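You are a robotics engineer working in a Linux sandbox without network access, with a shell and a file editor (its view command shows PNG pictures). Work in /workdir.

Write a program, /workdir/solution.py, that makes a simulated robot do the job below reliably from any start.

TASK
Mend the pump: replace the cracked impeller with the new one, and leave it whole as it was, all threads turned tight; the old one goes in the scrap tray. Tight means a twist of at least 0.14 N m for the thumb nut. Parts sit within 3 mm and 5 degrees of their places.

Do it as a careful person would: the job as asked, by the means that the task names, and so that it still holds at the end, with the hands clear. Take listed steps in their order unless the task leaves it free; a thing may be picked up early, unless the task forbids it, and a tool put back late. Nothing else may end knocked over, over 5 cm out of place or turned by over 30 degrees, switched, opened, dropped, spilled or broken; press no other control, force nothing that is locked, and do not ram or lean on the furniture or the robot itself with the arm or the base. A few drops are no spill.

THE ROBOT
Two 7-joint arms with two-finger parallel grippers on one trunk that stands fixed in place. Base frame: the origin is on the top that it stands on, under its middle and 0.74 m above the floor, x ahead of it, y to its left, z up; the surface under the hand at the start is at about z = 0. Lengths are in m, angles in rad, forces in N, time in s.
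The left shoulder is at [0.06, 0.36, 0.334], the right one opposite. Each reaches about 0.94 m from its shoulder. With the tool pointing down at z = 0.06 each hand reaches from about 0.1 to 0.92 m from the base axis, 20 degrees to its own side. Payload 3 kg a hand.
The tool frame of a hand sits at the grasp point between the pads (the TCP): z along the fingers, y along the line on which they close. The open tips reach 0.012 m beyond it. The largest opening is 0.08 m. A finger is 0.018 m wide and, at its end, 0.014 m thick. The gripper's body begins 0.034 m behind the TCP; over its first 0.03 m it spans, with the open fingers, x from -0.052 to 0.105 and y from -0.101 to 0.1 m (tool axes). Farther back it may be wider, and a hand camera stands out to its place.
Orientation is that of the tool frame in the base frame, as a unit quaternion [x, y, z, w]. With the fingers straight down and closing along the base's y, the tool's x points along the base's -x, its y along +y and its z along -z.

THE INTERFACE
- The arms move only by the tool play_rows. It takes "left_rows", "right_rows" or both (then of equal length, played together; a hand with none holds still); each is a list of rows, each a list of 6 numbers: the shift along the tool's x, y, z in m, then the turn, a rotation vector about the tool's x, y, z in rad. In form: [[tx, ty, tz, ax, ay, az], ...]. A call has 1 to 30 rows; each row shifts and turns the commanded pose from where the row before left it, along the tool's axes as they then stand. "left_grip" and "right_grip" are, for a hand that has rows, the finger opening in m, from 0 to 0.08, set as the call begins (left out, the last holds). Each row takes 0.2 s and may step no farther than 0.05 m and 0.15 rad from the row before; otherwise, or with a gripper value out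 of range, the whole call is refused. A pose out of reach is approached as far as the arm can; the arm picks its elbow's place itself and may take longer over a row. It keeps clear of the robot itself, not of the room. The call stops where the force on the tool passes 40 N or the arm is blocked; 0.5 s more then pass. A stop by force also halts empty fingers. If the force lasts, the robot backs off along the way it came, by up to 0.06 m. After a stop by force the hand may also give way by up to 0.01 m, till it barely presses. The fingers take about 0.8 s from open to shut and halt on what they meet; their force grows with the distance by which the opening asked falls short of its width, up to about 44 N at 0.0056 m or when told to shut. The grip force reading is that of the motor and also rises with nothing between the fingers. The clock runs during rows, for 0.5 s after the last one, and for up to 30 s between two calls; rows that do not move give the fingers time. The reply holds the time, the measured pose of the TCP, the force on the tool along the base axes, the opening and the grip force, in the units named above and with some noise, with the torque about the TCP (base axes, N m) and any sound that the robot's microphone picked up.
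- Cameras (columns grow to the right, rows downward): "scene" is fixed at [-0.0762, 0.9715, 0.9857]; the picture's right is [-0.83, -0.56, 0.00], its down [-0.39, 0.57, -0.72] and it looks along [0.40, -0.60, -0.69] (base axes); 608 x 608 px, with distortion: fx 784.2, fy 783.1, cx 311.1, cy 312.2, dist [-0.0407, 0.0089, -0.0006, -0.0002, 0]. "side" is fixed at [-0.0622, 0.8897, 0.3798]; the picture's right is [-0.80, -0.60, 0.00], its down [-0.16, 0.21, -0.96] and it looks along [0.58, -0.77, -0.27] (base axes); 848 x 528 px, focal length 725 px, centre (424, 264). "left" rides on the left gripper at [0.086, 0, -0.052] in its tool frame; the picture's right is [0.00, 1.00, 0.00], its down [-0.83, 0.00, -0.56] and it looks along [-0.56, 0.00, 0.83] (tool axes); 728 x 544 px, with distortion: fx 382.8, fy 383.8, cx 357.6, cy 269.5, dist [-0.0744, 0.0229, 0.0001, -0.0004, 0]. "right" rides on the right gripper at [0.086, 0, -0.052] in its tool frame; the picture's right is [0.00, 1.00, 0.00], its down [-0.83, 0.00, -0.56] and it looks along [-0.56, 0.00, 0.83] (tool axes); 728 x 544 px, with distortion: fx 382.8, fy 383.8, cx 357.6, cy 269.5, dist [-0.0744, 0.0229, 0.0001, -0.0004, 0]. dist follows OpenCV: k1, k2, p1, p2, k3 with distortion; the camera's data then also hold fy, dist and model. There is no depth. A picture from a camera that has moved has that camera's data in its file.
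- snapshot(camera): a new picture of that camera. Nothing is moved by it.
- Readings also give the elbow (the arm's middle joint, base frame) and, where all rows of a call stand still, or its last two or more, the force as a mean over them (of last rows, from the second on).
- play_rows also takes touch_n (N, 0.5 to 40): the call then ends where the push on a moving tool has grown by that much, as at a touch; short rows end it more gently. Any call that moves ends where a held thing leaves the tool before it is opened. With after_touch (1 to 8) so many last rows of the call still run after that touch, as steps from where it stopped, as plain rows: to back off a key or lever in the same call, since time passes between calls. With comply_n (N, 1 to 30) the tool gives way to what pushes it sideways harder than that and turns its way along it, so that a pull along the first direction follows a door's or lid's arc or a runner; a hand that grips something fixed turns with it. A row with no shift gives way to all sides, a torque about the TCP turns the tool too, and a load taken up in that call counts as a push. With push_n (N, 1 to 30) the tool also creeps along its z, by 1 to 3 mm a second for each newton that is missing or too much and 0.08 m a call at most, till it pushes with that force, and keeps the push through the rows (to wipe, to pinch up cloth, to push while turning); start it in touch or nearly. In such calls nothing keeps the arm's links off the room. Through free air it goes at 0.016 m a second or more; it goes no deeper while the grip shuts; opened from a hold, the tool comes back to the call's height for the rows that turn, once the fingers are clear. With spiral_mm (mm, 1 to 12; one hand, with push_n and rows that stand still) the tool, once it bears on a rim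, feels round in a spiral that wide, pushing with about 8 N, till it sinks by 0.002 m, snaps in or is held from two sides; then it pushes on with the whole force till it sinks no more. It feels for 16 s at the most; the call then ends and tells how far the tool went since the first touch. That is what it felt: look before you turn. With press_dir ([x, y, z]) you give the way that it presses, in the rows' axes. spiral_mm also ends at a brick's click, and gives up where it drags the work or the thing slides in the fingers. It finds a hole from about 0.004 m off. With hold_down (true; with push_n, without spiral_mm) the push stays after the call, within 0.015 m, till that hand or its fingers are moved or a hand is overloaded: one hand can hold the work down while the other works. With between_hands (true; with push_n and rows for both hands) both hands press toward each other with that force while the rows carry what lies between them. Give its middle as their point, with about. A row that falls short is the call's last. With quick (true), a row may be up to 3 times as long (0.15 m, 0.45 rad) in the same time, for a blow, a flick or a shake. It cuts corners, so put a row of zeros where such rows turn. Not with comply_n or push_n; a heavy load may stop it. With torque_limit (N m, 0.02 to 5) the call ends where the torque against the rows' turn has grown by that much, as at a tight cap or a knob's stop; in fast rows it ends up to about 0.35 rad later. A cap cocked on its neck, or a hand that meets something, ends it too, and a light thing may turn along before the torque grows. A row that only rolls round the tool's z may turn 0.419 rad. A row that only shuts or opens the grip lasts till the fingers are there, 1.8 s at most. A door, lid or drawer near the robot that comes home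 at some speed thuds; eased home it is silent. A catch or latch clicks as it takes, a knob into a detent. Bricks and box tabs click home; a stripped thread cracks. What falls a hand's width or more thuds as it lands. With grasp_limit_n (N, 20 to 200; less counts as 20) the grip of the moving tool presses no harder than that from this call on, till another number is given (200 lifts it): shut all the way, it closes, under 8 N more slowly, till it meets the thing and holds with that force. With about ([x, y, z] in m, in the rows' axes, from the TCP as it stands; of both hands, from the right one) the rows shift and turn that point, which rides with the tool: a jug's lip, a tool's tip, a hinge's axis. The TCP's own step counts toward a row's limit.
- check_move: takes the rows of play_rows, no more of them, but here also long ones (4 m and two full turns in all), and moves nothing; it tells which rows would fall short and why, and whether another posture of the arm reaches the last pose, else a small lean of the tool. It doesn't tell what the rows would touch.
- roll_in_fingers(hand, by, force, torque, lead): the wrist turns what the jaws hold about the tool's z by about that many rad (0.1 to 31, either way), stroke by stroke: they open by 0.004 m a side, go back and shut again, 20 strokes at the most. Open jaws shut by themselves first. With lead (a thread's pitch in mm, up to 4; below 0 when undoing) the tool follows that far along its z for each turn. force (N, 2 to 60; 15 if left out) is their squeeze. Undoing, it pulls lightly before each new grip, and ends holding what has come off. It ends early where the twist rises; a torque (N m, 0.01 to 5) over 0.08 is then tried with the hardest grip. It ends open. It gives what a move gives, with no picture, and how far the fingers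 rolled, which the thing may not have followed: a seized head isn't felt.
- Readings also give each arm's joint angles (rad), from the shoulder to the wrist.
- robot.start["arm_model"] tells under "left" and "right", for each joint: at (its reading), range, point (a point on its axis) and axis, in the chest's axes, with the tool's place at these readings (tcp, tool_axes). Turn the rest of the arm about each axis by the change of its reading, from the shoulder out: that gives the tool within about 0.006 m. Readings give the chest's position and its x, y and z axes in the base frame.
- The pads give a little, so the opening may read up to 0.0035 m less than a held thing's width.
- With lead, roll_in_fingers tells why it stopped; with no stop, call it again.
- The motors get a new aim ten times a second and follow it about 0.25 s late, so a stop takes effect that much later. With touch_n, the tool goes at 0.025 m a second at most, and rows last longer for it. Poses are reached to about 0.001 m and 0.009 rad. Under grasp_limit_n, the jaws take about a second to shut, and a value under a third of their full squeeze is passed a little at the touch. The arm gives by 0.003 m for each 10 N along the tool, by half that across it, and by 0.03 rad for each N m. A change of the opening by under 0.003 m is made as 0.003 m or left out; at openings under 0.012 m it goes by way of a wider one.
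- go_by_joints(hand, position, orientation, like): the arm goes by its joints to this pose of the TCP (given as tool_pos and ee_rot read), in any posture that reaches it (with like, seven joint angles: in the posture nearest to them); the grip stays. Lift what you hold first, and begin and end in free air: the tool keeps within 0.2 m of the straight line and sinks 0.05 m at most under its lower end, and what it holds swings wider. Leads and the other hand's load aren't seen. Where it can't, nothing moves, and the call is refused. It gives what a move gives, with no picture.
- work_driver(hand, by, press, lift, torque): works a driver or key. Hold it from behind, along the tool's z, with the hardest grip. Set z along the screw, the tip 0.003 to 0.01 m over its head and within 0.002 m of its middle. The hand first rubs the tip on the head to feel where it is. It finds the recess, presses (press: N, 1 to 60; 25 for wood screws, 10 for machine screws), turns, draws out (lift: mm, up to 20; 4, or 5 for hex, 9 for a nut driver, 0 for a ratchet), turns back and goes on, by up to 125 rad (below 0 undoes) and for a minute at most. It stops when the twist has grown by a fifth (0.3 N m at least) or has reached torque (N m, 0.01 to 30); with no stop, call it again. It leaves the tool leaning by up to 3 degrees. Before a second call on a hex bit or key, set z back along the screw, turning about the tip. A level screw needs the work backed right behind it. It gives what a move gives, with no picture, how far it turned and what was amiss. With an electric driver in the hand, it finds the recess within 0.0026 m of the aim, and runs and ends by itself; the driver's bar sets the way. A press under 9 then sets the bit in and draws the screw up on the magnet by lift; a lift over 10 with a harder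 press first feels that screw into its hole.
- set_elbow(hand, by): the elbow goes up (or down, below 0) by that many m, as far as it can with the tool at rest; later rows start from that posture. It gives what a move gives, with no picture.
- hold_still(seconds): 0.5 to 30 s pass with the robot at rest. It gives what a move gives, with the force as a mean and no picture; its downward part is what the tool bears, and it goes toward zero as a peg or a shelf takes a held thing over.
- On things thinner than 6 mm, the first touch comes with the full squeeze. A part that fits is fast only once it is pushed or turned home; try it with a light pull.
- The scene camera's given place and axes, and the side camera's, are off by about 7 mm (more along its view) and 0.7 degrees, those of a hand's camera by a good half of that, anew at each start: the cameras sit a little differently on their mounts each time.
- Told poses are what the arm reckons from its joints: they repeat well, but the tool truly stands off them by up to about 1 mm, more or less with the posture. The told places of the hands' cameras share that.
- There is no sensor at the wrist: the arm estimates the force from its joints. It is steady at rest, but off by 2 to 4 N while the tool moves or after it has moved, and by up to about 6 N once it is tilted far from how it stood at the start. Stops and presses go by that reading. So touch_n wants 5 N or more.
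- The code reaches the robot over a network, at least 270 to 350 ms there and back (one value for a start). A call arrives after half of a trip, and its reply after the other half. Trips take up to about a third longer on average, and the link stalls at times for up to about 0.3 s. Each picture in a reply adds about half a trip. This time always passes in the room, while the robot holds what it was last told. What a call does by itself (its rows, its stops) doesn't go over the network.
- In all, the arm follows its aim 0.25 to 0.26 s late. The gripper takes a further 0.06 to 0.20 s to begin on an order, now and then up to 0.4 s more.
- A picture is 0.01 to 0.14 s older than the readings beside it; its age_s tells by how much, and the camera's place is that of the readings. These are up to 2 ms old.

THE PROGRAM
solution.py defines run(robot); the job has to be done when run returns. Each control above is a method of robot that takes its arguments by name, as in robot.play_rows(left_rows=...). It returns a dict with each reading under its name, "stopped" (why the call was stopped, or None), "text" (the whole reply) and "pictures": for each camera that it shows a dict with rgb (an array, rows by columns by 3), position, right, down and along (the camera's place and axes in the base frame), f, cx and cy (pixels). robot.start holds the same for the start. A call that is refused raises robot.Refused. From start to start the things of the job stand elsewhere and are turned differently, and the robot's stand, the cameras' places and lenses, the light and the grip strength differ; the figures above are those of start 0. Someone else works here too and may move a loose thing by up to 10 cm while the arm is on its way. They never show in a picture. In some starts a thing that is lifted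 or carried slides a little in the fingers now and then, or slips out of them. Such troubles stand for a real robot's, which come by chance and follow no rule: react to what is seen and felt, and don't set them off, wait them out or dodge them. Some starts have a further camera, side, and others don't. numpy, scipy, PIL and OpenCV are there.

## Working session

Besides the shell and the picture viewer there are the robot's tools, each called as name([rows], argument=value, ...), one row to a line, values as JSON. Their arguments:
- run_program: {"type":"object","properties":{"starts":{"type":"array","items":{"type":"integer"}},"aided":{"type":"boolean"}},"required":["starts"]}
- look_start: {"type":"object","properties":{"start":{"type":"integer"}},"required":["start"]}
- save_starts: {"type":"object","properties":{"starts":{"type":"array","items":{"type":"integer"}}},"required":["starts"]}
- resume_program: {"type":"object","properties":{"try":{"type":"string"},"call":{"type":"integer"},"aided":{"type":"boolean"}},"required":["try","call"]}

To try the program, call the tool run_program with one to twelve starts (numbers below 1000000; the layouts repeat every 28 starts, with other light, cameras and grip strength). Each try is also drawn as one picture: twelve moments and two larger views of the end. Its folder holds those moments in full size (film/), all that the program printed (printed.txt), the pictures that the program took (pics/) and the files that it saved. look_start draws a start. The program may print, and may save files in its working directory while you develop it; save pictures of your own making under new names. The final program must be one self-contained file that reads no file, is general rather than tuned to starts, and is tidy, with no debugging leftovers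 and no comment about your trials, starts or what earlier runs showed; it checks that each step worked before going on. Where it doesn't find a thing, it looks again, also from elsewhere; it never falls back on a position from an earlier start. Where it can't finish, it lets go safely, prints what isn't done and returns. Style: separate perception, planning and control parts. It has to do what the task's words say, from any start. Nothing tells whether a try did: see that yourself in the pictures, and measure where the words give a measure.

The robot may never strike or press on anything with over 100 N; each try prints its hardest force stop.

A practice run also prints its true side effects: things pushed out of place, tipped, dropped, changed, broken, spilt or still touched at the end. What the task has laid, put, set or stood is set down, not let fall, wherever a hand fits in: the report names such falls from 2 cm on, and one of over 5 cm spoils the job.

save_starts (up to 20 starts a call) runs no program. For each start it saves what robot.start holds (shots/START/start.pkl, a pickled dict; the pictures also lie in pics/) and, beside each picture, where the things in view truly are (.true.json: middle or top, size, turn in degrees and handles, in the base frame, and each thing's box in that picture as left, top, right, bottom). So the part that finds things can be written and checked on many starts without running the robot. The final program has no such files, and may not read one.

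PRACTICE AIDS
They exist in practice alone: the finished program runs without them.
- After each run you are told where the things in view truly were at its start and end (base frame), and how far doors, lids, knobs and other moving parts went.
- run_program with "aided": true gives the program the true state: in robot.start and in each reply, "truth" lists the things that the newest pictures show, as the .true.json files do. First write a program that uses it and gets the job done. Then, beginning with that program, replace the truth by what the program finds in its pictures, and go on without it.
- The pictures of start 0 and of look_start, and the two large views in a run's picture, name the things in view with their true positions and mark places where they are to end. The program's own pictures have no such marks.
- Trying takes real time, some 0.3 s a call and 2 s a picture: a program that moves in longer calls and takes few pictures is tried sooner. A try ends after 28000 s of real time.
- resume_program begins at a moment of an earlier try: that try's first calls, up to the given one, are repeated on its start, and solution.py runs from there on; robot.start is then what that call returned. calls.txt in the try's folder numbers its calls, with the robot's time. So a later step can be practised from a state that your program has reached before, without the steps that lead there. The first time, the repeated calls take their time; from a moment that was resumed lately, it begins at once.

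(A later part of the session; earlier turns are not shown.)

```bash
cd /workdir; cat > tab.py <<'E'
import json,glob,pickle,os
for s in range(28):
    d=pickle.load(open(f'shots/{s}/start.pkl','rb'))
    th={}
    for f in sorted(glob.glob(f'shots/{s}/pics/*.true.json')):
        for t in json.load(open(f))['things']:
            c=t.get('centre',t.get('top'))
            th[(t['name'],tuple(c))]=t
    print('---',s,list(d['pictures']),'L',d['left_tool_pos'],'R',d['right_tool_pos'],'chest',d['chest position'], 'scene',d['pictures']['scene']['position'])
    for (n,c),t in sorted(th.items()):
        if n=='scrap':continue
        print('   ',n,c,t.get('size'),t.get('yaw'),t.get('foot_top_z'))
E
python3 tab.py
```

```text
--- 0 ['scene', 'right', 'left', 'side'] L [0.5259, 0.4614, 0.2617] R [0.4851, -0.013, 0.3073] chest [-0.0, -0.0001, 0.3339] scene [-0.0762  0.9715  0.9857]
    new impeller (0.351, 0.391, 0.015) [0.044, 0.044, 0.021] -109.0 [0.004, 0.025]
    pump housing (0.285, 0.118, 0.081) [0.112, 0.089, 0.054] -134.0 [0.054, 0.108]
    pump jig (0.284, 0.13, 0.047) [0.19, 0.14, 0.093] -134.0 [0.0, 0.093]
    pump leaflet (0.565, 0.075, 0.133) [0.42, 0.193, 0.265] -90.0 [0.0, 0.265]
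    scrap tray (0.343, -0.191, 0.01) [0.15, 0.12, 0.02] -61.0 [0.0, 0.02]
    spares tray (0.349, 0.355, 0.01) [0.15, 0.12, 0.02] -109.0 [0.0, 0.02]
    thumb nut (0.24, 0.118, 0.091) [0.02, 0.019, 0.014] -134.0 [0.084, 0.098]
    thumb nut (0.295, 0.175, 0.091) [0.02, 0.019, 0.014] -134.0 [0.084, 0.098]
    thumb nut (0.317, 0.098, 0.091) [0.02, 0.019, 0.014] -134.0 [0.084, 0.098]
    yellow t-shirt (0.325, 0.614, 0.035) None None None
--- 1 ['scene', 'right', 'left', 'side'] L [0.6173, 0.1752, 0.3213] R [0.6162, -0.3144, 0.2705] chest [0.0, 0.0, 0.3341] scene [0.3334 0.6643 0.6484]
    cracked impeller (0.264, -0.053, 0.068) [0.044, 0.044, 0.021] -58.0 [0.057, 0.078]
    new impeller (0.395, 0.238, 0.015) [0.044, 0.044, 0.021] -122.0 [0.004, 0.025]
    pump housing (0.277, -0.055, 0.081) [0.112, 0.089, 0.054] -58.0 [0.054, 0.108]
    pump jig (0.264, -0.053, 0.047) [0.19, 0.14, 0.093] -58.0 [0.0, 0.093]
    pump leaflet (0.621, -0.106, 0.133) [0.42, 0.193, 0.265] -87.0 [0.0, 0.265]
    scrap tray (0.388, -0.322, 0.01) [0.15, 0.12, 0.02] -106.0 [0.0, 0.02]
    spares tray (0.386, 0.203, 0.01) [0.15, 0.12, 0.02] -122.0 [0.0, 0.02]
    thumb nut (0.224, -0.032, 0.091) [0.02, 0.019, 0.014] -58.0 [0.084, 0.098]
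    thumb nut (0.266, -0.099, 0.091) [0.02, 0.019, 0.014] -58.0 [0.084, 0.098]
    thumb nut (0.303, -0.028, 0.091) [0.02, 0.019, 0.014] -58.0 [0.084, 0.098]
--- 2 ['scene', 'right', 'left', 'side'] L [0.4349, 0.4854, 0.3627] R [0.5125, 0.0363, 0.3104] chest [0.0001, -0.0001, 0.3341] scene [-0.1824 -0.3554  0.7776]
    new impeller (0.285, 0.402, 0.015) [0.044, 0.044, 0.021] -122.0 [0.004, 0.025]
    pump housing (0.237, 0.063, 0.081) [0.112, 0.089, 0.054] -114.0 [0.054, 0.108]
    pump jig (0.231, 0.074, 0.047) [0.19, 0.14, 0.093] -114.0 [0.0, 0.093]
    pump leaflet (0.502, 0.168, 0.133) [0.42, 0.193, 0.265] -90.0 [0.0, 0.265]
    scrap tray (0.298, -0.138, 0.01) [0.15, 0.12, 0.02] -96.0 [0.0, 0.02]
    spares tray (0.275, 0.367, 0.01) [0.15, 0.12, 0.02] -122.0 [0.0, 0.02]
    thumb nut (0.194, 0.047, 0.091) [0.02, 0.019, 0.014] -114.0 [0.084, 0.098]
    thumb nut (0.226, 0.12, 0.091) [0.02, 0.019, 0.014] -114.0 [0.084, 0.098]
    thumb nut (0.273, 0.056, 0.091) [0.02, 0.019, 0.014] -114.0 [0.084, 0.098]
    yellow t-shirt (0.275, 0.614, 0.035) None None None
--- 3 ['scene', 'right', 'left', 'side'] L [0.4941, 0.4097, 0.3194] R [0.5928, -0.0456, 0.2564] chest [-0.0001, -0.0002, 0.3341] scene [-0.051   0.6512  0.6686]
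    new impeller (0.376, 0.397, 0.015) [0.044, 0.044, 0.021] -110.0 [0.004, 0.025]
    pump housing (0.409, 0.096, 0.081) [0.112, 0.089, 0.054] -94.0 [0.054, 0.108]
    pump jig (0.4, 0.104, 0.047) [0.19, 0.14, 0.093] -94.0 [0.0, 0.093]
    pump leaflet (0.616, 0.089, 0.133) [0.42, 0.193, 0.265] -93.0 [0.0, 0.265]
    scrap tray (0.379, -0.183, 0.01) [0.15, 0.12, 0.02] -98.0 [0.0, 0.02]
    spares tray (0.373, 0.361, 0.01) [0.15, 0.12, 0.02] -110.0 [0.0, 0.02]
    thumb nut (0.375, 0.066, 0.091) [0.02, 0.019, 0.014] -94.0 [0.084, 0.098]
    thumb nut (0.38, 0.146, 0.091) [0.02, 0.019, 0.014] -94.0 [0.084, 0.098]
    thumb nut (0.446, 0.101, 0.091) [0.02, 0.019, 0.014] -94.0 [0.084, 0.098]
    yellow t-shirt (0.375, 0.614, 0.035) None None None
--- 4 ['scene', 'right', 'left', 'side'] L [0.5326, 0.4327, 0.3584] R [0.5799, -0.0287, 0.3398] chest [-0.0, 0.0001, 0.3339] scene [0.3449 0.6447 0.9003]
    cracked impeller (0.217, 0.06, 0.068) [0.044, 0.044, 0.021] -114.0 [0.057, 0.078]
    new impeller (0.292, 0.382, 0.015) [0.044, 0.044, 0.021] -115.0 [0.004, 0.025]
    pump housing (0.222, 0.048, 0.081) [0.112, 0.089, 0.054] -114.0 [0.054, 0.108]
    pump jig (0.217, 0.06, 0.047) [0.19, 0.14, 0.093] -114.0 [0.0, 0.093]
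    pump leaflet (0.495, 0.064, 0.133) [0.42, 0.193, 0.265] -92.0 [0.0, 0.265]
    spares tray (0.286, 0.346, 0.01) [0.15, 0.12, 0.02] -115.0 [0.0, 0.02]
    thumb nut (0.179, 0.032, 0.091) [0.02, 0.019, 0.014] -114.0 [0.084, 0.098]
    thumb nut (0.212, 0.105, 0.091) [0.02, 0.019, 0.014] -114.0 [0.084, 0.098]
    thumb nut (0.259, 0.041, 0.091) [0.02, 0.019, 0.014] -114.0 [0.084, 0.098]
--- 5 ['scene', 'right', 'left', 'side'] L [0.546, 0.1251, 0.2802] R [0.5544, -0.2683, 0.2909] chest [0.0001, -0.0001, 0.334] scene [0.4448 0.4678 0.809 ]
    cracked impeller (0.217, -0.03, 0.068) [0.044, 0.044, 0.021] -107.0 [0.057, 0.078]
    new impeller (0.263, 0.232, 0.015) [0.044, 0.044, 0.021] -68.0 [0.004, 0.025]
    pump housing (0.224, -0.041, 0.081) [0.112, 0.089, 0.054] -107.0 [0.054, 0.108]
    pump jig (0.217, -0.03, 0.047) [0.19, 0.14, 0.093] -107.0 [0.0, 0.093]
    pump leaflet (0.51, -0.031, 0.133) [0.42, 0.193, 0.265] -93.0 [0.0, 0.265]
    scrap tray (0.274, -0.283, 0.01) [0.15, 0.12, 0.02] -77.0 [0.0, 0.02]
    spares tray (0.285, 0.203, 0.01) [0.15, 0.12, 0.02] -68.0 [0.0, 0.02]
    thumb nut (0.183, -0.062, 0.091) [0.02, 0.019, 0.014] -107.0 [0.084, 0.098]
    thumb nut (0.206, 0.014, 0.091) [0.02, 0.019, 0.014] -107.0 [0.084, 0.098]
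    thumb nut (0.261, -0.044, 0.091) [0.02, 0.019, 0.014] -107.0 [0.084, 0.098]
--- 6 ['scene', 'right', 'left', 'side'] L [0.535, 0.166, 0.3197] R [0.5025, -0.2681, 0.3566] chest [-0.0, 0.0001, 0.3341] scene [0.2907 0.6465 0.6864]
    new impeller (0.403, 0.26, 0.015) [0.044, 0.044, 0.021] -94.0 [0.004, 0.025]
    pump housing (0.21, -0.026, 0.081) [0.112, 0.089, 0.054] -38.0 [0.054, 0.108]
    pump jig (0.198, -0.028, 0.047) [0.19, 0.14, 0.093] -38.0 [0.0, 0.093]
    pump leaflet (0.559, -0.09, 0.133) [0.42, 0.193, 0.265] -90.0 [0.0, 0.265]
    scrap tray (0.302, -0.295, 0.01) [0.15, 0.12, 0.02] -58.0 [0.0, 0.02]
    spares tray (0.41, 0.225, 0.01) [0.15, 0.12, 0.02] -94.0 [0.0, 0.02]
    thumb nut (0.153, -0.022, 0.091) [0.02, 0.019, 0.014] -38.0 [0.084, 0.098]
    thumb nut (0.215, -0.071, 0.091) [0.02, 0.019, 0.014] -38.0 [0.084, 0.098]
    thumb nut (0.227, 0.008, 0.091) [0.02, 0.019, 0.014] -38.0 [0.084, 0.098]
--- 7 ['scene', 'right', 'left', 'side'] L [0.6228, 0.1665, 0.3218] R [0.5111, -0.312, 0.2916] chest [-0.0001, 0.0, 0.3341] scene [0.5124 0.5821 0.7727]
    cracked impeller (0.206, -0.083, 0.068) [0.044, 0.044, 0.021] -128.0 [0.057, 0.078]
    new impeller (0.392, 0.272, 0.015) [0.044, 0.044, 0.021] -94.0 [0.004, 0.025]
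    pump housing (0.208, -0.095, 0.081) [0.112, 0.089, 0.054] -128.0 [0.054, 0.108]
    pump jig (0.206, -0.083, 0.047) [0.19, 0.14, 0.093] -128.0 [0.0, 0.093]
    pump leaflet (0.607, 0.018, 0.133) [0.42, 0.193, 0.265] -87.0 [0.0, 0.265]
    scrap tray (0.444, -0.348, 0.01) [0.15, 0.12, 0.02] -86.0 [0.0, 0.02]
    spares tray (0.4, 0.237, 0.01) [0.15, 0.12, 0.02] -94.0 [0.0, 0.02]
    thumb nut (0.163, -0.1, 0.091) [0.02, 0.019, 0.014] -128.0 [0.084, 0.098]
    thumb nut (0.212, -0.037, 0.091) [0.02, 0.019, 0.014] -128.0 [0.084, 0.098]
    thumb nut (0.242, -0.111, 0.091) [0.02, 0.019, 0.014] -128.0 [0.084, 0.098]
--- 8 ['scene', 'right', 'left', 'side'] L [0.5076, 0.44, 0.2558] R [0.6338, -0.1111, 0.3135] chest [-0.0002, 0.0001, 0.334] scene [0.0734 0.7185 0.7042]
    cracked impeller (0.299, 0.069, 0.068) [0.044, 0.044, 0.021] -110.0 [0.057, 0.078]
    new impeller (0.365, 0.37, 0.015) [0.044, 0.044, 0.021] -77.0 [0.004, 0.025]
    pump housing (0.306, 0.058, 0.081) [0.112, 0.089, 0.054] -110.0 [0.054, 0.108]
    pump jig (0.299, 0.069, 0.047) [0.19, 0.14, 0.093] -110.0 [0.0, 0.093]
    pump leaflet (0.599, 0.071, 0.133) [0.42, 0.193, 0.265] -91.0 [0.0, 0.265]
    scrap tray (0.362, -0.21, 0.01) [0.15, 0.12, 0.02] -58.0 [0.0, 0.02]
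    spares tray (0.383, 0.338, 0.01) [0.15, 0.12, 0.02] -77.0 [0.0, 0.02]
    thumb nut (0.264, 0.039, 0.091) [0.02, 0.019, 0.014] -110.0 [0.084, 0.098]
    thumb nut (0.291, 0.114, 0.091) [0.02, 0.019, 0.014] -110.0 [0.084, 0.098]
    thumb nut (0.343, 0.053, 0.091) [0.02, 0.019, 0.014] -110.0 [0.084, 0.098]
    yellow t-shirt (0.375, 0.564, 0.035) None None None
--- 9 ['scene', 'right', 'left', 'side'] L [0.6325, 0.2095, 0.334] R [0.5664, -0.3353, 0.2881] chest [-0.0001, 0.0, 0.3342] scene [-0.1494  0.5687  1.1407]
    new impeller (0.423, 0.304, 0.015) [0.044, 0.044, 0.021] -86.0 [0.004, 0.025]
    pump housing (0.264, -0.051, 0.081) [0.112, 0.089, 0.054] -104.0 [0.054, 0.108]
    pump jig (0.256, -0.041, 0.047) [0.19, 0.14, 0.093] -104.0 [0.0, 0.093]
    pump leaflet (0.588, -0.046, 0.133) [0.42, 0.193, 0.265] -90.0 [0.0, 0.265]
    scrap tray (0.388, -0.297, 0.01) [0.15, 0.12, 0.02] -86.0 [0.0, 0.02]
    spares tray (0.435, 0.27, 0.01) [0.15, 0.12, 0.02] -86.0 [0.0, 0.02]
    thumb nut (0.224, -0.074, 0.091) [0.02, 0.019, 0.014] -104.0 [0.084, 0.098]
    thumb nut (0.244, 0.003, 0.091) [0.02, 0.019, 0.014] -104.0 [0.084, 0.098]
    thumb nut (0.301, -0.053, 0.091) [0.02, 0.019, 0.014] -104.0 [0.084, 0.098]
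--- 10 ['scene', 'right', 'left', 'side'] L [0.6154, 0.2598, 0.3625] R [0.5907, -0.1972, 0.2962] chest [0.0003, 0.0, 0.3342] scene [0.4557 0.7391 0.6695]
    cracked impeller (0.228, -0.005, 0.068) [0.044, 0.044, 0.021] -114.0 [0.057, 0.078]
    new impeller (0.352, 0.34, 0.015) [0.044, 0.044, 0.021] -107.0 [0.004, 0.025]
    pump housing (0.234, -0.016, 0.081) [0.112, 0.089, 0.054] -114.0 [0.054, 0.108]
    pump jig (0.228, -0.005, 0.047) [0.19, 0.14, 0.093] -114.0 [0.0, 0.093]
    pump leaflet (0.561, -0.006, 0.133) [0.42, 0.193, 0.265] -90.0 [0.0, 0.265]
    scrap tray (0.293, -0.235, 0.01) [0.15, 0.12, 0.02] -79.0 [0.0, 0.02]
    spares tray (0.351, 0.303, 0.01) [0.15, 0.12, 0.02] -107.0 [0.0, 0.02]
    thumb nut (0.191, -0.032, 0.091) [0.02, 0.019, 0.014] -114.0 [0.084, 0.098]
    thumb nut (0.223, 0.041, 0.091) [0.02, 0.019, 0.014] -114.0 [0.084, 0.098]
    thumb nut (0.27, -0.024, 0.091) [0.02, 0.019, 0.014] -114.0 [0.084, 0.098]
--- 11 ['scene', 'right', 'left', 'side'] L [0.4788, 0.4719, 0.2741] R [0.5689, 0.0042, 0.3584] chest [0.0001, -0.0001, 0.3339] scene [0.1649 0.7328 0.8061]
    cracked impeller (0.196, 0.07, 0.068) [0.044, 0.044, 0.021] -104.0 [0.057, 0.078]
    new impeller (0.278, 0.419, 0.015) [0.044, 0.044, 0.021] -84.0 [0.004, 0.025]
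    pump housing (0.204, 0.06, 0.081) [0.112, 0.089, 0.054] -104.0 [0.054, 0.108]
    pump jig (0.196, 0.07, 0.047) [0.19, 0.14, 0.093] -104.0 [0.0, 0.093]
    pump leaflet (0.498, 0.136, 0.133) [0.42, 0.193, 0.265] -92.0 [0.0, 0.265]
    spares tray (0.292, 0.385, 0.01) [0.15, 0.12, 0.02] -84.0 [0.0, 0.02]
    thumb nut (0.164, 0.037, 0.091) [0.02, 0.019, 0.014] -104.0 [0.084, 0.098]
    thumb nut (0.184, 0.114, 0.091) [0.02, 0.019, 0.014] -104.0 [0.084, 0.098]
    thumb nut (0.241, 0.059, 0.091) [0.02, 0.019, 0.014] -104.0 [0.084, 0.098]
    yellow t-shirt (0.275, 0.614, 0.035) None None None
--- 12 ['scene', 'right', 'left', 'side'] L [0.5333, 0.382, 0.3041] R [0.5287, -0.1288, 0.3357] chest [-0.0001, 0.0001, 0.334] scene [0.2115 0.9952 1.0064]
    cracked impeller (0.188, 0.019, 0.068) [0.044, 0.044, 0.021] -125.0 [0.057, 0.078]
    new impeller (0.286, 0.321, 0.015) [0.044, 0.044, 0.021] -115.0 [0.004, 0.025]
    pump housing (0.192, 0.007, 0.081) [0.112, 0.089, 0.054] -125.0 [0.054, 0.108]
    pump jig (0.188, 0.019, 0.047) [0.19, 0.14, 0.093] -125.0 [0.0, 0.093]
    pump leaflet (0.5, 0.053, 0.133) [0.42, 0.193, 0.265] -89.0 [0.0, 0.265]
    scrap tray (0.269, -0.274, 0.01) [0.15, 0.12, 0.02] -112.0 [0.0, 0.02]
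    spares tray (0.28, 0.285, 0.01) [0.15, 0.12, 0.02] -115.0 [0.0, 0.02]
    thumb nut (0.147, 0.0, 0.091) [0.02, 0.019, 0.014] -125.0 [0.084, 0.098]
    thumb nut (0.192, 0.065, 0.091) [0.02, 0.019, 0.014] -125.0 [0.084, 0.098]
    thumb nut (0.226, -0.007, 0.091) [0.02, 0.019, 0.014] -125.0 [0.084, 0.098]
    yellow t-shirt (0.275, 0.514, 0.035) None None None
--- 13 ['scene', 'right', 'left', 'side'] L [0.5899, 0.1732, 0.3304] R [0.4913, -0.1942, 0.3339] chest [-0.0, -0.0, 0.3341] scene [0.2987 0.6293 0.7245]
    cracked impeller (0.201, -0.009, 0.068) [0.044, 0.044, 0.021] -67.0 [0.057, 0.078]
    new impeller (0.384, 0.218, 0.015) [0.044, 0.044, 0.021] -92.0 [0.004, 0.025]
    pump housing (0.213, -0.013, 0.081) [0.112, 0.089, 0.054] -67.0 [0.054, 0.108]
    pump jig (0.201, -0.009, 0.047) [0.19, 0.14, 0.093] -67.0 [0.0, 0.093]
    pump leaflet (0.612, -0.069, 0.133) [0.42, 0.193, 0.265] -85.0 [0.0, 0.265]
    scrap tray (0.399, -0.288, 0.01) [0.15, 0.12, 0.02] -105.0 [0.0, 0.02]
    spares tray (0.392, 0.183, 0.01) [0.15, 0.12, 0.02] -92.0 [0.0, 0.02]
    thumb nut (0.165, 0.018, 0.091) [0.02, 0.019, 0.014] -67.0 [0.084, 0.098]
    thumb nut (0.196, -0.055, 0.091) [0.02, 0.019, 0.014] -67.0 [0.084, 0.098]
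    thumb nut (0.244, 0.009, 0.091) [0.02, 0.019, 0.014] -67.0 [0.084, 0.098]
--- 14 ['scene', 'right', 'left', 'side'] L [0.3354, 0.4476, 0.3184] R [0.4851, 0.021, 0.3258] chest [0.0002, 0.0002, 0.3341] scene [-0.1913 -0.2763  0.8514]
    new impeller (0.28, 0.399, 0.015) [0.044, 0.044, 0.021] -118.0 [0.004, 0.025]
    pump housing (0.224, 0.103, 0.081) [0.112, 0.089, 0.054] -84.0 [0.054, 0.108]
    pump jig (0.214, 0.11, 0.047) [0.19, 0.14, 0.093] -84.0 [0.0, 0.093]
    pump leaflet (0.495, -0.002, 0.133) [0.42, 0.193, 0.265] -92.0 [0.0, 0.265]
    scrap tray (0.3, -0.154, 0.01) [0.15, 0.12, 0.02] -75.0 [0.0, 0.02]
    spares tray (0.272, 0.364, 0.01) [0.15, 0.12, 0.02] -118.0 [0.0, 0.02]
    thumb nut (0.187, 0.147, 0.091) [0.02, 0.019, 0.014] -84.0 [0.084, 0.098]
    thumb nut (0.196, 0.068, 0.091) [0.02, 0.019, 0.014] -84.0 [0.084, 0.098]
    thumb nut (0.26, 0.115, 0.091) [0.02, 0.019, 0.014] -84.0 [0.084, 0.098]
    yellow t-shirt (0.275, 0.614, 0.035) None None None
--- 15 ['scene', 'right', 'left', 'side'] L [0.5229, 0.356, 0.2958] R [0.538, -0.0144, 0.282] chest [-0.0002, -0.0001, 0.3341] scene [0.289  0.6623 0.8162]
    cracked impeller (0.213, 0.069, 0.068) [0.044, 0.044, 0.021] -60.0 [0.057, 0.078]
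    new impeller (0.345, 0.325, 0.015) [0.044, 0.044, 0.021] -99.0 [0.004, 0.025]
    pump housing (0.225, 0.067, 0.081) [0.112, 0.089, 0.054] -60.0 [0.054, 0.108]
    pump jig (0.213, 0.069, 0.047) [0.19, 0.14, 0.093] -60.0 [0.0, 0.093]
    pump leaflet (0.549, 0.063, 0.133) [0.42, 0.193, 0.265] -89.0 [0.0, 0.265]
    scrap tray (0.321, -0.224, 0.01) [0.15, 0.12, 0.02] -58.0 [0.0, 0.02]
    spares tray (0.35, 0.289, 0.01) [0.15, 0.12, 0.02] -99.0 [0.0, 0.02]
    thumb nut (0.173, 0.092, 0.091) [0.02, 0.019, 0.014] -60.0 [0.084, 0.098]
    thumb nut (0.212, 0.023, 0.091) [0.02, 0.019, 0.014] -60.0 [0.084, 0.098]
    thumb nut (0.252, 0.092, 0.091) [0.02, 0.019, 0.014] -60.0 [0.084, 0.098]
    yellow t-shirt (0.325, 0.564, 0.035) None None None
--- 16 ['scene', 'right', 'left', 'side'] L [0.5745, 0.2337, 0.3105] R [0.4916, -0.1893, 0.2893] chest [-0.0002, 0.0001, 0.334] scene [-0.2988  0.6117  1.0946]
    cracked impeller (0.223, -0.032, 0.068) [0.044, 0.044, 0.021] -12.0 [0.057, 0.078]
    new impeller (0.42, 0.286, 0.015) [0.044, 0.044, 0.021] -114.0 [0.004, 0.025]
    pump housing (0.233, -0.024, 0.081) [0.112, 0.089, 0.054] -12.0 [0.054, 0.108]
    pump jig (0.223, -0.032, 0.047) [0.19, 0.14, 0.093] -12.0 [0.0, 0.093]
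    pump leaflet (0.626, -0.058, 0.133) [0.42, 0.193, 0.265] -89.0 [0.0, 0.265]
    scrap tray (0.396, -0.236, 0.01) [0.15, 0.12, 0.02] -120.0 [0.0, 0.02]
    spares tray (0.415, 0.25, 0.01) [0.15, 0.12, 0.02] -114.0 [0.0, 0.02]
    thumb nut (0.18, -0.047, 0.091) [0.02, 0.019, 0.014] -12.0 [0.084, 0.098]
    thumb nut (0.233, 0.013, 0.091) [0.02, 0.019, 0.014] -12.0 [0.084, 0.098]
    thumb nut (0.258, -0.063, 0.091) [0.02, 0.019, 0.014] -12.0 [0.084, 0.098]
    yellow t-shirt (0.375, 0.514, 0.035) None None None
--- 17 ['scene', 'right', 'left', 'side'] L [0.5538, -0.0807, 0.3336] R [0.3907, -0.4652, 0.3204] chest [-0.0, -0.0002, 0.334] scene [-0.0985  0.2367  0.8776]
    new impeller (0.261, 0.191, 0.015) [0.044, 0.044, 0.021] -82.0 [0.004, 0.025]
    pump housing (0.186, -0.146, 0.081) [0.112, 0.089, 0.054] -79.0 [0.054, 0.108]
    pump jig (0.175, -0.14, 0.047) [0.19, 0.14, 0.093] -79.0 [0.0, 0.093]
    pump leaflet (0.513, -0.013, 0.133) [0.42, 0.193, 0.265] -85.0 [0.0, 0.265]
    scrap tray (0.349, -0.338, 0.01) [0.15, 0.12, 0.02] -87.0 [0.0, 0.02]
    thumb nut (0.145, -0.106, 0.091) [0.02, 0.019, 0.014] -79.0 [0.084, 0.098]
    thumb nut (0.16, -0.184, 0.091) [0.02, 0.019, 0.014] -79.0 [0.084, 0.098]
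    thumb nut (0.22, -0.131, 0.091) [0.02, 0.019, 0.014] -79.0 [0.084, 0.098]
--- 18 ['scene', 'right', 'left', 'side'] L [0.5933, 0.0734, 0.3216] R [0.4028, -0.3796, 0.3248] chest [-0.0001, 0.0, 0.334] scene [-0.0983 -0.0117  0.8824]
    new impeller (0.325, 0.276, 0.015) [0.044, 0.044, 0.021] -112.0 [0.004, 0.025]
    pump housing (0.176, -0.103, 0.081) [0.112, 0.089, 0.054] -83.0 [0.054, 0.108]
    pump jig (0.166, -0.096, 0.047) [0.19, 0.14, 0.093] -83.0 [0.0, 0.093]
    pump leaflet (0.555, 0.029, 0.133) [0.42, 0.193, 0.265] -93.0 [0.0, 0.265]
    scrap tray (0.403, -0.308, 0.01) [0.15, 0.12, 0.02] -60.0 [0.0, 0.02]
    thumb nut (0.138, -0.059, 0.091) [0.02, 0.019, 0.014] -83.0 [0.084, 0.098]
    thumb nut (0.147, -0.138, 0.091) [0.02, 0.019, 0.014] -83.0 [0.084, 0.098]
    thumb nut (0.211, -0.09, 0.091) [0.02, 0.019, 0.014] -83.0 [0.084, 0.098]
--- 19 ['scene', 'right', 'left', 'side'] L [0.6597, 0.1495, 0.36] R [0.5713, -0.3848, 0.3013] chest [-0.0001, -0.0, 0.334] scene [-0.0882 -0.0152  0.8923]
    new impeller (0.406, 0.197, 0.015) [0.044, 0.044, 0.021] -100.0 [0.004, 0.025]
    pump housing (0.334, -0.063, 0.081) [0.112, 0.089, 0.054] -38.0 [0.054, 0.108]
    pump jig (0.322, -0.066, 0.047) [0.19, 0.14, 0.093] -38.0 [0.0, 0.093]
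    pump leaflet (0.617, -0.138, 0.133) [0.42, 0.193, 0.265] -93.0 [0.0, 0.265]
    scrap tray (0.399, -0.385, 0.01) [0.15, 0.12, 0.02] -76.0 [0.0, 0.02]
    spares tray (0.41, 0.16, 0.01) [0.15, 0.12, 0.02] -100.0 [0.0, 0.02]
    thumb nut (0.276, -0.059, 0.091) [0.02, 0.019, 0.014] -38.0 [0.084, 0.098]
    thumb nut (0.339, -0.108, 0.091) [0.02, 0.019, 0.014] -38.0 [0.084, 0.098]
    thumb nut (0.35, -0.029, 0.091) [0.02, 0.019, 0.014] -38.0 [0.084, 0.098]
--- 20 ['scene', 'right', 'left', 'side'] L [0.5266, 0.4163, 0.2691] R [0.5979, -0.1149, 0.3091] chest [0.0, 0.0, 0.3339] scene [-0.0751 -0.3067  0.8397]
    new impeller (0.392, 0.349, 0.015) [0.044, 0.044, 0.021] -97.0 [0.004, 0.025]
    pump housing (0.319, 0.054, 0.081) [0.112, 0.089, 0.054] -127.0 [0.054, 0.108]
    pump jig (0.317, 0.066, 0.047) [0.19, 0.14, 0.093] -127.0 [0.0, 0.093]
    pump leaflet (0.611, -0.055, 0.133) [0.42, 0.193, 0.265] -92.0 [0.0, 0.265]
    scrap tray (0.35, -0.2, 0.01) [0.15, 0.12, 0.02] -58.0 [0.0, 0.02]
    spares tray (0.398, 0.313, 0.01) [0.15, 0.12, 0.02] -97.0 [0.0, 0.02]
    thumb nut (0.274, 0.048, 0.091) [0.02, 0.019, 0.014] -127.0 [0.084, 0.098]
    thumb nut (0.322, 0.112, 0.091) [0.02, 0.019, 0.014] -127.0 [0.084, 0.098]
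    thumb nut (0.354, 0.038, 0.091) [0.02, 0.019, 0.014] -127.0 [0.084, 0.098]
    yellow t-shirt (0.375, 0.564, 0.035) None None None
--- 21 ['scene', 'right', 'left', 'side'] L [0.4853, 0.3662, 0.3033] R [0.5328, -0.1566, 0.2535] chest [-0.0, -0.0, 0.3339] scene [0.1018 0.6167 0.7952]
    new impeller (0.368, 0.306, 0.015) [0.044, 0.044, 0.021] -114.0 [0.004, 0.025]
    pump housing (0.297, 0.035, 0.081) [0.112, 0.089, 0.054] -97.0 [0.054, 0.108]
    pump jig (0.288, 0.044, 0.047) [0.19, 0.14, 0.093] -97.0 [0.0, 0.093]
    pump leaflet (0.63, 0.015, 0.133) [0.42, 0.193, 0.265] -90.0 [0.0, 0.265]
    scrap tray (0.378, -0.222, 0.01) [0.15, 0.12, 0.02] -101.0 [0.0, 0.02]
    spares tray (0.363, 0.27, 0.01) [0.15, 0.12, 0.02] -114.0 [0.0, 0.02]
    thumb nut (0.26, 0.007, 0.091) [0.02, 0.019, 0.014] -97.0 [0.084, 0.098]
    thumb nut (0.271, 0.087, 0.091) [0.02, 0.019, 0.014] -97.0 [0.084, 0.098]
    thumb nut (0.334, 0.038, 0.091) [0.02, 0.019, 0.014] -97.0 [0.084, 0.098]
    yellow t-shirt (0.375, 0.564, 0.035) None None None
--- 22 ['scene', 'right', 'left', 'side'] L [0.5207, 0.4121, 0.3194] R [0.557, -0.1571, 0.3251] chest [0.0001, -0.0001, 0.334] scene [-0.1823 -0.2994  0.8954]
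    new impeller (0.331, 0.315, 0.015) [0.044, 0.044, 0.021] -111.0 [0.004, 0.025]
    pump housing (0.235, 0.05, 0.081) [0.112, 0.089, 0.054] -48.0 [0.054, 0.108]
    pump jig (0.223, 0.05, 0.047) [0.19, 0.14, 0.093] -48.0 [0.0, 0.093]
    pump leaflet (0.566, 0.036, 0.133) [0.42, 0.193, 0.265] -94.0 [0.0, 0.265]
    scrap tray (0.346, -0.198, 0.01) [0.15, 0.12, 0.02] -97.0 [0.0, 0.02]
    spares tray (0.328, 0.279, 0.01) [0.15, 0.12, 0.02] -111.0 [0.0, 0.02]
    thumb nut (0.179, 0.064, 0.091) [0.02, 0.019, 0.014] -48.0 [0.084, 0.098]
    thumb nut (0.233, 0.005, 0.091) [0.02, 0.019, 0.014] -48.0 [0.084, 0.098]
    thumb nut (0.257, 0.081, 0.091) [0.02, 0.019, 0.014] -48.0 [0.084, 0.098]
    yellow t-shirt (0.325, 0.564, 0.035) None None None
--- 23 ['scene', 'right', 'left', 'side'] L [0.534, 0.2574, 0.256] R [0.5055, -0.2089, 0.3123] chest [0.0001, -0.0001, 0.3338] scene [0.3718 0.5975 0.7556]
    cracked impeller (0.311, 0.02, 0.068) [0.044, 0.044, 0.021] -93.0 [0.057, 0.078]
    new impeller (0.352, 0.297, 0.015) [0.044, 0.044, 0.021] -88.0 [0.004, 0.025]
    pump housing (0.32, 0.012, 0.081) [0.112, 0.089, 0.054] -93.0 [0.054, 0.108]
    pump jig (0.311, 0.02, 0.047) [0.19, 0.14, 0.093] -93.0 [0.0, 0.093]
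    pump leaflet (0.549, -0.04, 0.133) [0.42, 0.193, 0.265] -90.0 [0.0, 0.265]
    scrap tray (0.323, -0.312, 0.01) [0.15, 0.12, 0.02] -96.0 [0.0, 0.02]
    spares tray (0.363, 0.262, 0.01) [0.15, 0.12, 0.02] -88.0 [0.0, 0.02]
    thumb nut (0.286, -0.018, 0.091) [0.02, 0.019, 0.014] -93.0 [0.084, 0.098]
    thumb nut (0.29, 0.061, 0.091) [0.02, 0.019, 0.014] -93.0 [0.084, 0.098]
    thumb nut (0.357, 0.018, 0.091) [0.02, 0.019, 0.014] -93.0 [0.084, 0.098]
    yellow t-shirt (0.325, 0.514, 0.035) None None None
--- 24 ['scene', 'right', 'left', 'side'] L [0.5559, 0.1131, 0.3557] R [0.4795, -0.3398, 0.3508] chest [-0.0001, 0.0001, 0.3338] scene [-0.1162  0.2845  0.8902]
    new impeller (0.268, 0.233, 0.015) [0.044, 0.044, 0.021] -86.0 [0.004, 0.025]
    pump housing (0.165, -0.078, 0.081) [0.112, 0.089, 0.054] -100.0 [0.054, 0.108]
    pump jig (0.157, -0.069, 0.047) [0.19, 0.14, 0.093] -100.0 [0.0, 0.093]
    pump leaflet (0.515, -0.021, 0.133) [0.42, 0.193, 0.265] -90.0 [0.0, 0.265]
    scrap tray (0.294, -0.339, 0.01) [0.15, 0.12, 0.02] -81.0 [0.0, 0.02]
    thumb nut (0.127, -0.104, 0.091) [0.02, 0.019, 0.014] -100.0 [0.084, 0.098]
    thumb nut (0.142, -0.025, 0.091) [0.02, 0.019, 0.014] -100.0 [0.084, 0.098]
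    thumb nut (0.202, -0.077, 0.091) [0.02, 0.019, 0.014] -100.0 [0.084, 0.098]
--- 25 ['scene', 'right', 'left', 'side'] L [0.517, 0.4287, 0.2674] R [0.5573, -0.0847, 0.2744] chest [-0.0, -0.0001, 0.3339] scene [0.0937 0.6645 0.7744]
    new impeller (0.384, 0.355, 0.015) [0.044, 0.044, 0.021] -94.0 [0.004, 0.025]
    pump housing (0.353, 0.1, 0.081) [0.112, 0.089, 0.054] -78.0 [0.054, 0.108]
    pump jig (0.343, 0.105, 0.047) [0.19, 0.14, 0.093] -78.0 [0.0, 0.093]
    pump leaflet (0.603, 0.104, 0.133) [0.42, 0.193, 0.265] -88.0 [0.0, 0.265]
    scrap tray (0.342, -0.187, 0.01) [0.15, 0.12, 0.02] -81.0 [0.0, 0.02]
    spares tray (0.391, 0.32, 0.01) [0.15, 0.12, 0.02] -94.0 [0.0, 0.02]
    thumb nut (0.312, 0.14, 0.091) [0.02, 0.019, 0.014] -78.0 [0.084, 0.098]
    thumb nut (0.328, 0.062, 0.091) [0.02, 0.019, 0.014] -78.0 [0.084, 0.098]
    thumb nut (0.388, 0.115, 0.091) [0.02, 0.019, 0.014] -78.0 [0.084, 0.098]
    yellow t-shirt (0.375, 0.614, 0.035) None None None
--- 26 ['scene', 'right', 'left', 'side'] L [0.4939, 0.4555, 0.2797] R [0.5845, -0.0306, 0.2801] chest [-0.0001, -0.0001, 0.3341] scene [0.3753 0.8354 0.6574]
    cracked impeller (0.176, 0.085, 0.068) [0.044, 0.044, 0.021] -110.0 [0.057, 0.078]
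    new impeller (0.315, 0.37, 0.015) [0.044, 0.044, 0.021] -100.0 [0.004, 0.025]
    pump housing (0.182, 0.075, 0.081) [0.112, 0.089, 0.054] -110.0 [0.054, 0.108]
    pump jig (0.176, 0.085, 0.047) [0.19, 0.14, 0.093] -110.0 [0.0, 0.093]
    pump leaflet (0.508, -0.029, 0.133) [0.42, 0.193, 0.265] -85.0 [0.0, 0.265]
    spares tray (0.319, 0.334, 0.01) [0.15, 0.12, 0.02] -100.0 [0.0, 0.02]
    thumb nut (0.14, 0.056, 0.091) [0.02, 0.019, 0.014] -110.0 [0.084, 0.098]
    thumb nut (0.168, 0.131, 0.091) [0.02, 0.019, 0.014] -110.0 [0.084, 0.098]
    thumb nut (0.219, 0.069, 0.091) [0.02, 0.019, 0.014] -110.0 [0.084, 0.098]
    yellow t-shirt (0.275, 0.564, 0.035) None None None
--- 27 ['scene', 'right', 'left', 'side'] L [0.5662, 0.2576, 0.2665] R [0.5804, -0.1899, 0.3012] chest [-0.0, 0.0001, 0.334] scene [0.5117 0.7363 1.102 ]
    cracked impeller (0.233, 0.019, 0.068) [0.044, 0.044, 0.021] -56.0 [0.057, 0.078]
    new impeller (0.358, 0.281, 0.015) [0.044, 0.044, 0.021] -95.0 [0.004, 0.025]
    pump housing (0.246, 0.018, 0.081) [0.112, 0.089, 0.054] -56.0 [0.054, 0.108]
    pump jig (0.233, 0.019, 0.047) [0.19, 0.14, 0.093] -56.0 [0.0, 0.093]
    pump leaflet (0.565, 0.066, 0.133) [0.42, 0.193, 0.265] -86.0 [0.0, 0.265]
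    scrap tray (0.348, -0.303, 0.01) [0.15, 0.12, 0.02] -77.0 [0.0, 0.02]
    spares tray (0.365, 0.245, 0.01) [0.15, 0.12, 0.02] -95.0 [0.0, 0.02]
    thumb nut (0.192, 0.04, 0.091) [0.02, 0.019, 0.014] -56.0 [0.084, 0.098]
    thumb nut (0.236, -0.027, 0.091) [0.02, 0.019, 0.014] -56.0 [0.084, 0.098]
    thumb nut (0.272, 0.045, 0.091) [0.02, 0.019, 0.014] -56.0 [0.084, 0.098]
    yellow t-shirt (0.325, 0.514, 0.035) None None None
```

```bash
cd /workdir; python3 -c "
from PIL import Image
for k in range(2):
    W=Image.new('RGB',(5*400,3*400))
    for i in range(14):
        im=Image.open(f'shots/{k*14+i}/pics/000_scene.png').resize((400,400))
        W.paste(im,((i%5)*400,(i//5)*400))
    W.save(f'pics/scenes{k}.jpg',quality=88)
"
```

```text
(no output)
```

View /workdir/pics/scenes0.jpg

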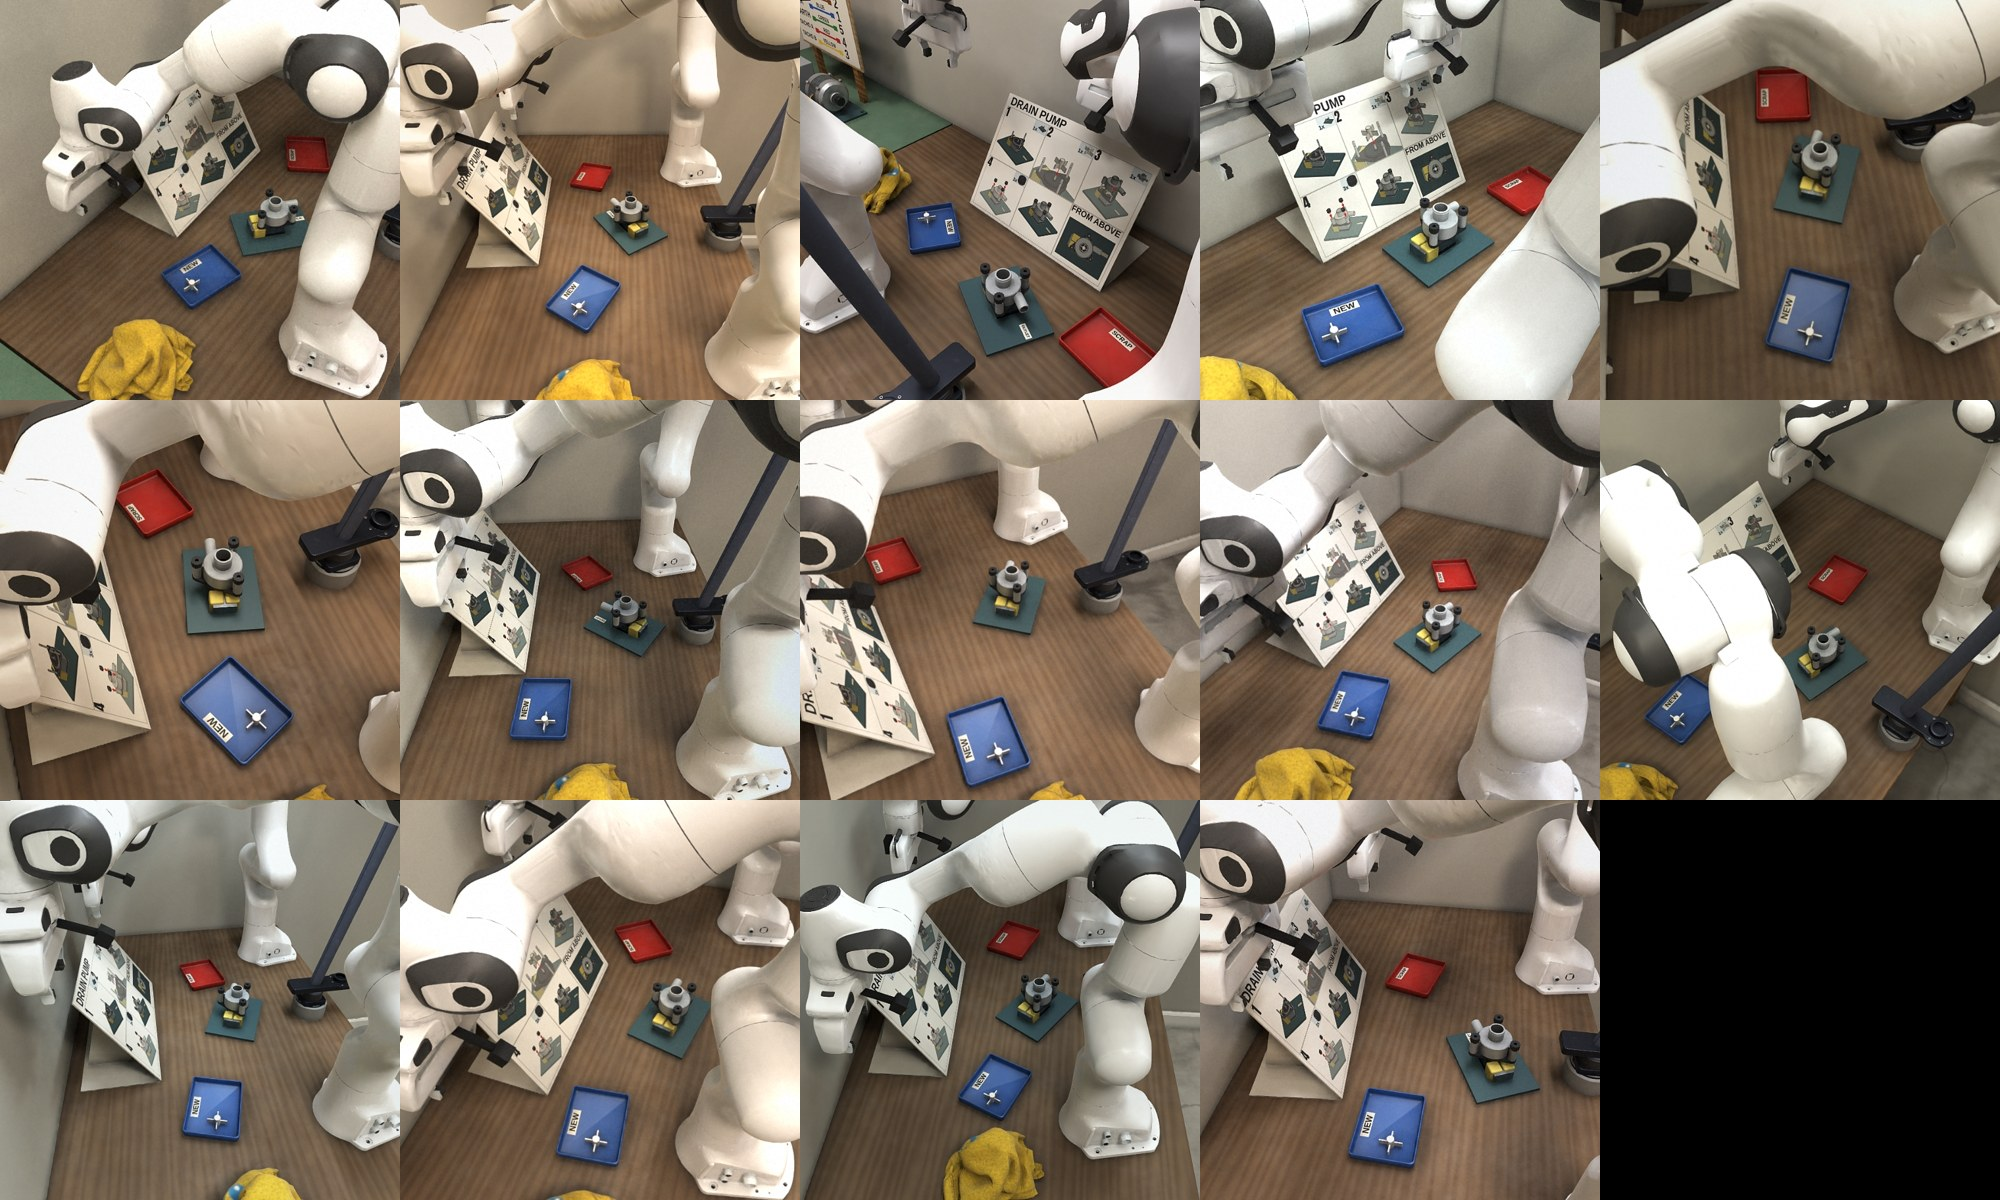

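```bash
mkdir -p /workdir/dev; cd /workdir; cat > dev/base.py <<'E'
import numpy as np, pickle, cv2
from scipy.spatial.transform import Rotation as Rot

def down(yaw, tilt=0.0):
    """tool pointing down; yaw 0: camera toward the robot"""
    R0 = np.diag([-1.0, 1.0, -1.0])
    return Rot.from_euler('z', yaw).as_matrix() @ R0 @ Rot.from_euler('y', tilt).as_matrix()

class Arm:
    def __init__(s, robot, hand):
        s.robot, s.hand = robot, hand
        s.take(robot.start)
    def take(s, r):
        s.r = r
        s.p = np.array(r[s.hand + '_tool_pos'], float)
        s.R = Rot.from_quat(r[s.hand + '_ee_rot']).as_matrix()
        s.opening = r[s.hand + '_opening']
        s.force = np.array(r[s.hand + '_contact_force'])
        s.q = np.array(r[s.hand + '_joint angles'])
        return r
    def rows(s, p, R, step=0.04, turn=0.13):
        rv = Rot.from_matrix(s.R.T @ R).as_rotvec()
        d = np.array(p) - s.p
        n = max(1, int(np.ceil(max(np.linalg.norm(d) / step, np.linalg.norm(rv) / turn))))
        out = []
        for i in range(n):
            Ri = s.R @ Rot.from_rotvec(rv * i / n).as_matrix()
            out.append([float(v) for v in np.r_[Ri.T @ d / n, rv / n]])
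        return out
    def play(s, rows, grip=None, **kw):
        for i in range(0, len(rows), 30):
            a = {s.hand + '_rows': rows[i:i + 30]}
            if grip is not None: a[s.hand + '_grip'] = grip
            r = s.take(s.robot.play_rows(**a, **kw))
            if r['stopped']:
                print('STOP', r['stopped']); break
        return r
    def move(s, p, R=None, grip=None, step=0.04, turn=0.13, **kw):
        R = s.R if R is None else R
        r = s.play(s.rows(p, R, step, turn), grip, **kw)
        print(s.hand, 'move', np.round(p, 4), 'err mm', np.round((s.p - p) * 1e3, 1), 'rot', np.round(Rot.from_matrix(s.R.T @ R).as_rotvec(), 3), 'F', s.force, 'op', s.opening, 't', r['time_s'], list(r.get('pictures', {})))
        return r
    def snap(s, name=None):
        r = s.take(s.robot.snapshot(camera=s.hand))
        if name:
            pickle.dump(dict(r), open(name + '.pkl', 'wb'))
        return r['pictures'][s.hand]
E
cat dev/base.py > solution.py; cat >> solution.py <<'E'

def run(robot):
    L = Arm(robot, 'left'); Rr = Arm(robot, 'right')
    Rr.move([0.4, -0.3, 0.32], down(0))
    r = L.move([0.33, 0.13, 0.33], down(0, 0.6))
    print(r['text'])
    print({k: type(v) for k, v in r.items()}, type(r['pictures']))
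    L.snap('leaf')
    L.move([0.284, 0.13, 0.20], down(0)); L.snap('p1')
    L.move([0.30, 0.13, 0.14], down(0)); L.snap('p2')
    L.move([0.284, 0.11, 0.14], down(-1.57)); L.snap('p3')
    L.move([0.34, 0.13, 0.16], down(0, -0.59)); L.snap('p4')
    L.move([0.35, 0.39, 0.2], down(0)); 
    L.move([0.37, 0.39, 0.06], down(0)); r = L.snap('i1')
    print(L.r['text'])
E
```

```text
(no output)
```

run_program(starts=[0], aided=true)

```text
start 0: the program crashed; ended at 6 s after 3 calls; force stops 0; side effects: none; picture: runs/003_start0/film.png
truly, at the start (base frame, m): pump jig middle [0.284, 0.13, 0.047], turned -134.0 degrees; pump housing middle [0.285, 0.118, 0.081], turned -134.0 degrees; new impeller middle [0.351, 0.391, 0.015], turned -109.0 degrees; thumb nut middle [0.317, 0.098, 0.091], turned -134.0 degrees; thumb nut middle [0.295, 0.175, 0.091], turned -134.0 degrees; thumb nut middle [0.24, 0.118, 0.091], turned -134.0 degrees; scrap top [0.343, -0.191, 0.004], turned -61.0 degrees; pump leaflet middle [0.565, 0.075, 0.133], turned -90.0 degrees; spares tray middle [0.349, 0.355, 0.01], turned -109.0 degrees; yellow t-shirt middle [0.325, 0.614, 0.035], its own corners (two of the hem, then the upper outer ends) [[0.33, 0.694, 0.002], [0.348, 0.618, 0.001], [0.227, 0.597, 0.001], [0.398, 0.674, 0.003]], the middle of its top edge [0.272, 0.522, 0.002], 17% lying open; scrap tray middle [0.343, -0.191, 0.01], turned -61.0 degrees
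truly, at the end (base frame, m): pump jig middle [0.284, 0.13, 0.047], turned -134.0 degrees; pump housing middle [0.285, 0.118, 0.081], turned -134.0 degrees; new impeller middle [0.351, 0.391, 0.015], turned -109.0 degrees; thumb nut middle [0.317, 0.098, 0.091], turned -134.0 degrees; thumb nut middle [0.295, 0.175, 0.091], turned -134.0 degrees; thumb nut middle [0.24, 0.118, 0.091], turned -134.0 degrees; cracked impeller middle [0.284, 0.13, 0.068], turned -134.0 degrees; scrap top [0.343, -0.191, 0.004], turned -61.0 degrees; scrap tray middle [0.343, -0.191, 0.01], turned -61.0 degrees; pump leaflet middle [0.565, 0.075, 0.133], turned -90.0 degrees; spares tray middle [0.349, 0.355, 0.01], turned -109.0 degrees
right move [ 0.4  -0.3   0.32] err mm [0.9 0.5 0.3] rot [ 0.    -0.004  0.   ] F [-0.2  1.5 -0.8] op 0.0799 t 3.1 []
left move [0.33 0.13 0.33] err mm [-0.1  0.4 -0.1] rot [0.001 0.005 0.003] F [0.6 1.7 1.3] op 0.0799 t 5.9 []
time_s: 5.9
left_tool_pos: [0.3299, 0.1304, 0.3299]
left_ee_rot: [-0.001, 0.956, 0.001, -0.293]
left_contact_force: [0.6, 1.7, 1.3]
left_moment: [-0.2, -0.23, 0.32]
left_opening: 0.0799
left_grasp_force: 0.1
left_joint angles: [0.136, -0.283, 0.374, 2.337, 0.356, 1.62, 0.387]
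left_elbow: [0.042, 0.3319, 0.659]
right_tool_pos: [0.4009, -0.2995, 0.3205]
right_ee_rot: [0.0, 1.0, 0.0, -0.001]
right_contact_force: [0.1, 1.4, -0.7]
right_moment: [-0.27, -0.01, 0.04]
right_opening: 0.0799
right_grasp_force: 0.0
right_joint angles: [0.37, -0.635, -0.183, 2.691, -0.122, 1.082, 0.279]
right_elbow: [-0.0489, -0.418, 0.636]
left joints allow a turn about the tool's z of: [4.014, -1.745]
chest position: [-0.0, -0.0001, 0.3339]
chest axes: [[1.0, 0.0, 0.0], [0.0, 1.0, 0.0], [0.0, 0.0, 1.0]]
{'stopped': <class 'NoneType'>, 'text': <class 'str'>, 'time_s': <class 'float'>, 'left_tool_pos': <class 'list'>, 'left_ee_rot': <class 'list'>, 'left_contact_force': <class 'list'>, 'left_moment': <class 'list'>, 'left_opening': <class 'float'>, 'left_grasp_force': <class 'float'>, 'left_joint angles': <class 'list'>, 'left_elbow': <class 'list'>, 'right_tool_pos': <class 'list'>, 'right_ee_rot': <class 'list'>, 'right_contact_force': <class 'list'>, 'right_moment': <class 'list'>, 'right_opening': <class 'float'>, 'right_grasp_force': <class 'float'>, 'right_joint angles': <class 'list'>, 'right_elbow': <class 'list'>, "left joints allow a turn about the tool's z of": <class 'list'>, 'chest position': <class 'list'>, 'chest axes': <class 'list'>, 'truth': <class 'list'>, 'pictures': <class 'dict'>} <class 'dict'>
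Traceback (most recent call last):
  File "solution.py", line 55, in run
    L.snap('leaf')
    ~~~~~~^^^^^^^^
  File "solution.py", line 44, in snap
    r = s.take(s.robot.snapshot(camera=s.hand))
  File "solution.py", line 15, in take
    s.p = np.array(r[s.hand + '_tool_pos'], float)
                   ~^^^^^^^^^^^^^^^^^^^^^^
KeyError: 'left_tool_pos'
```

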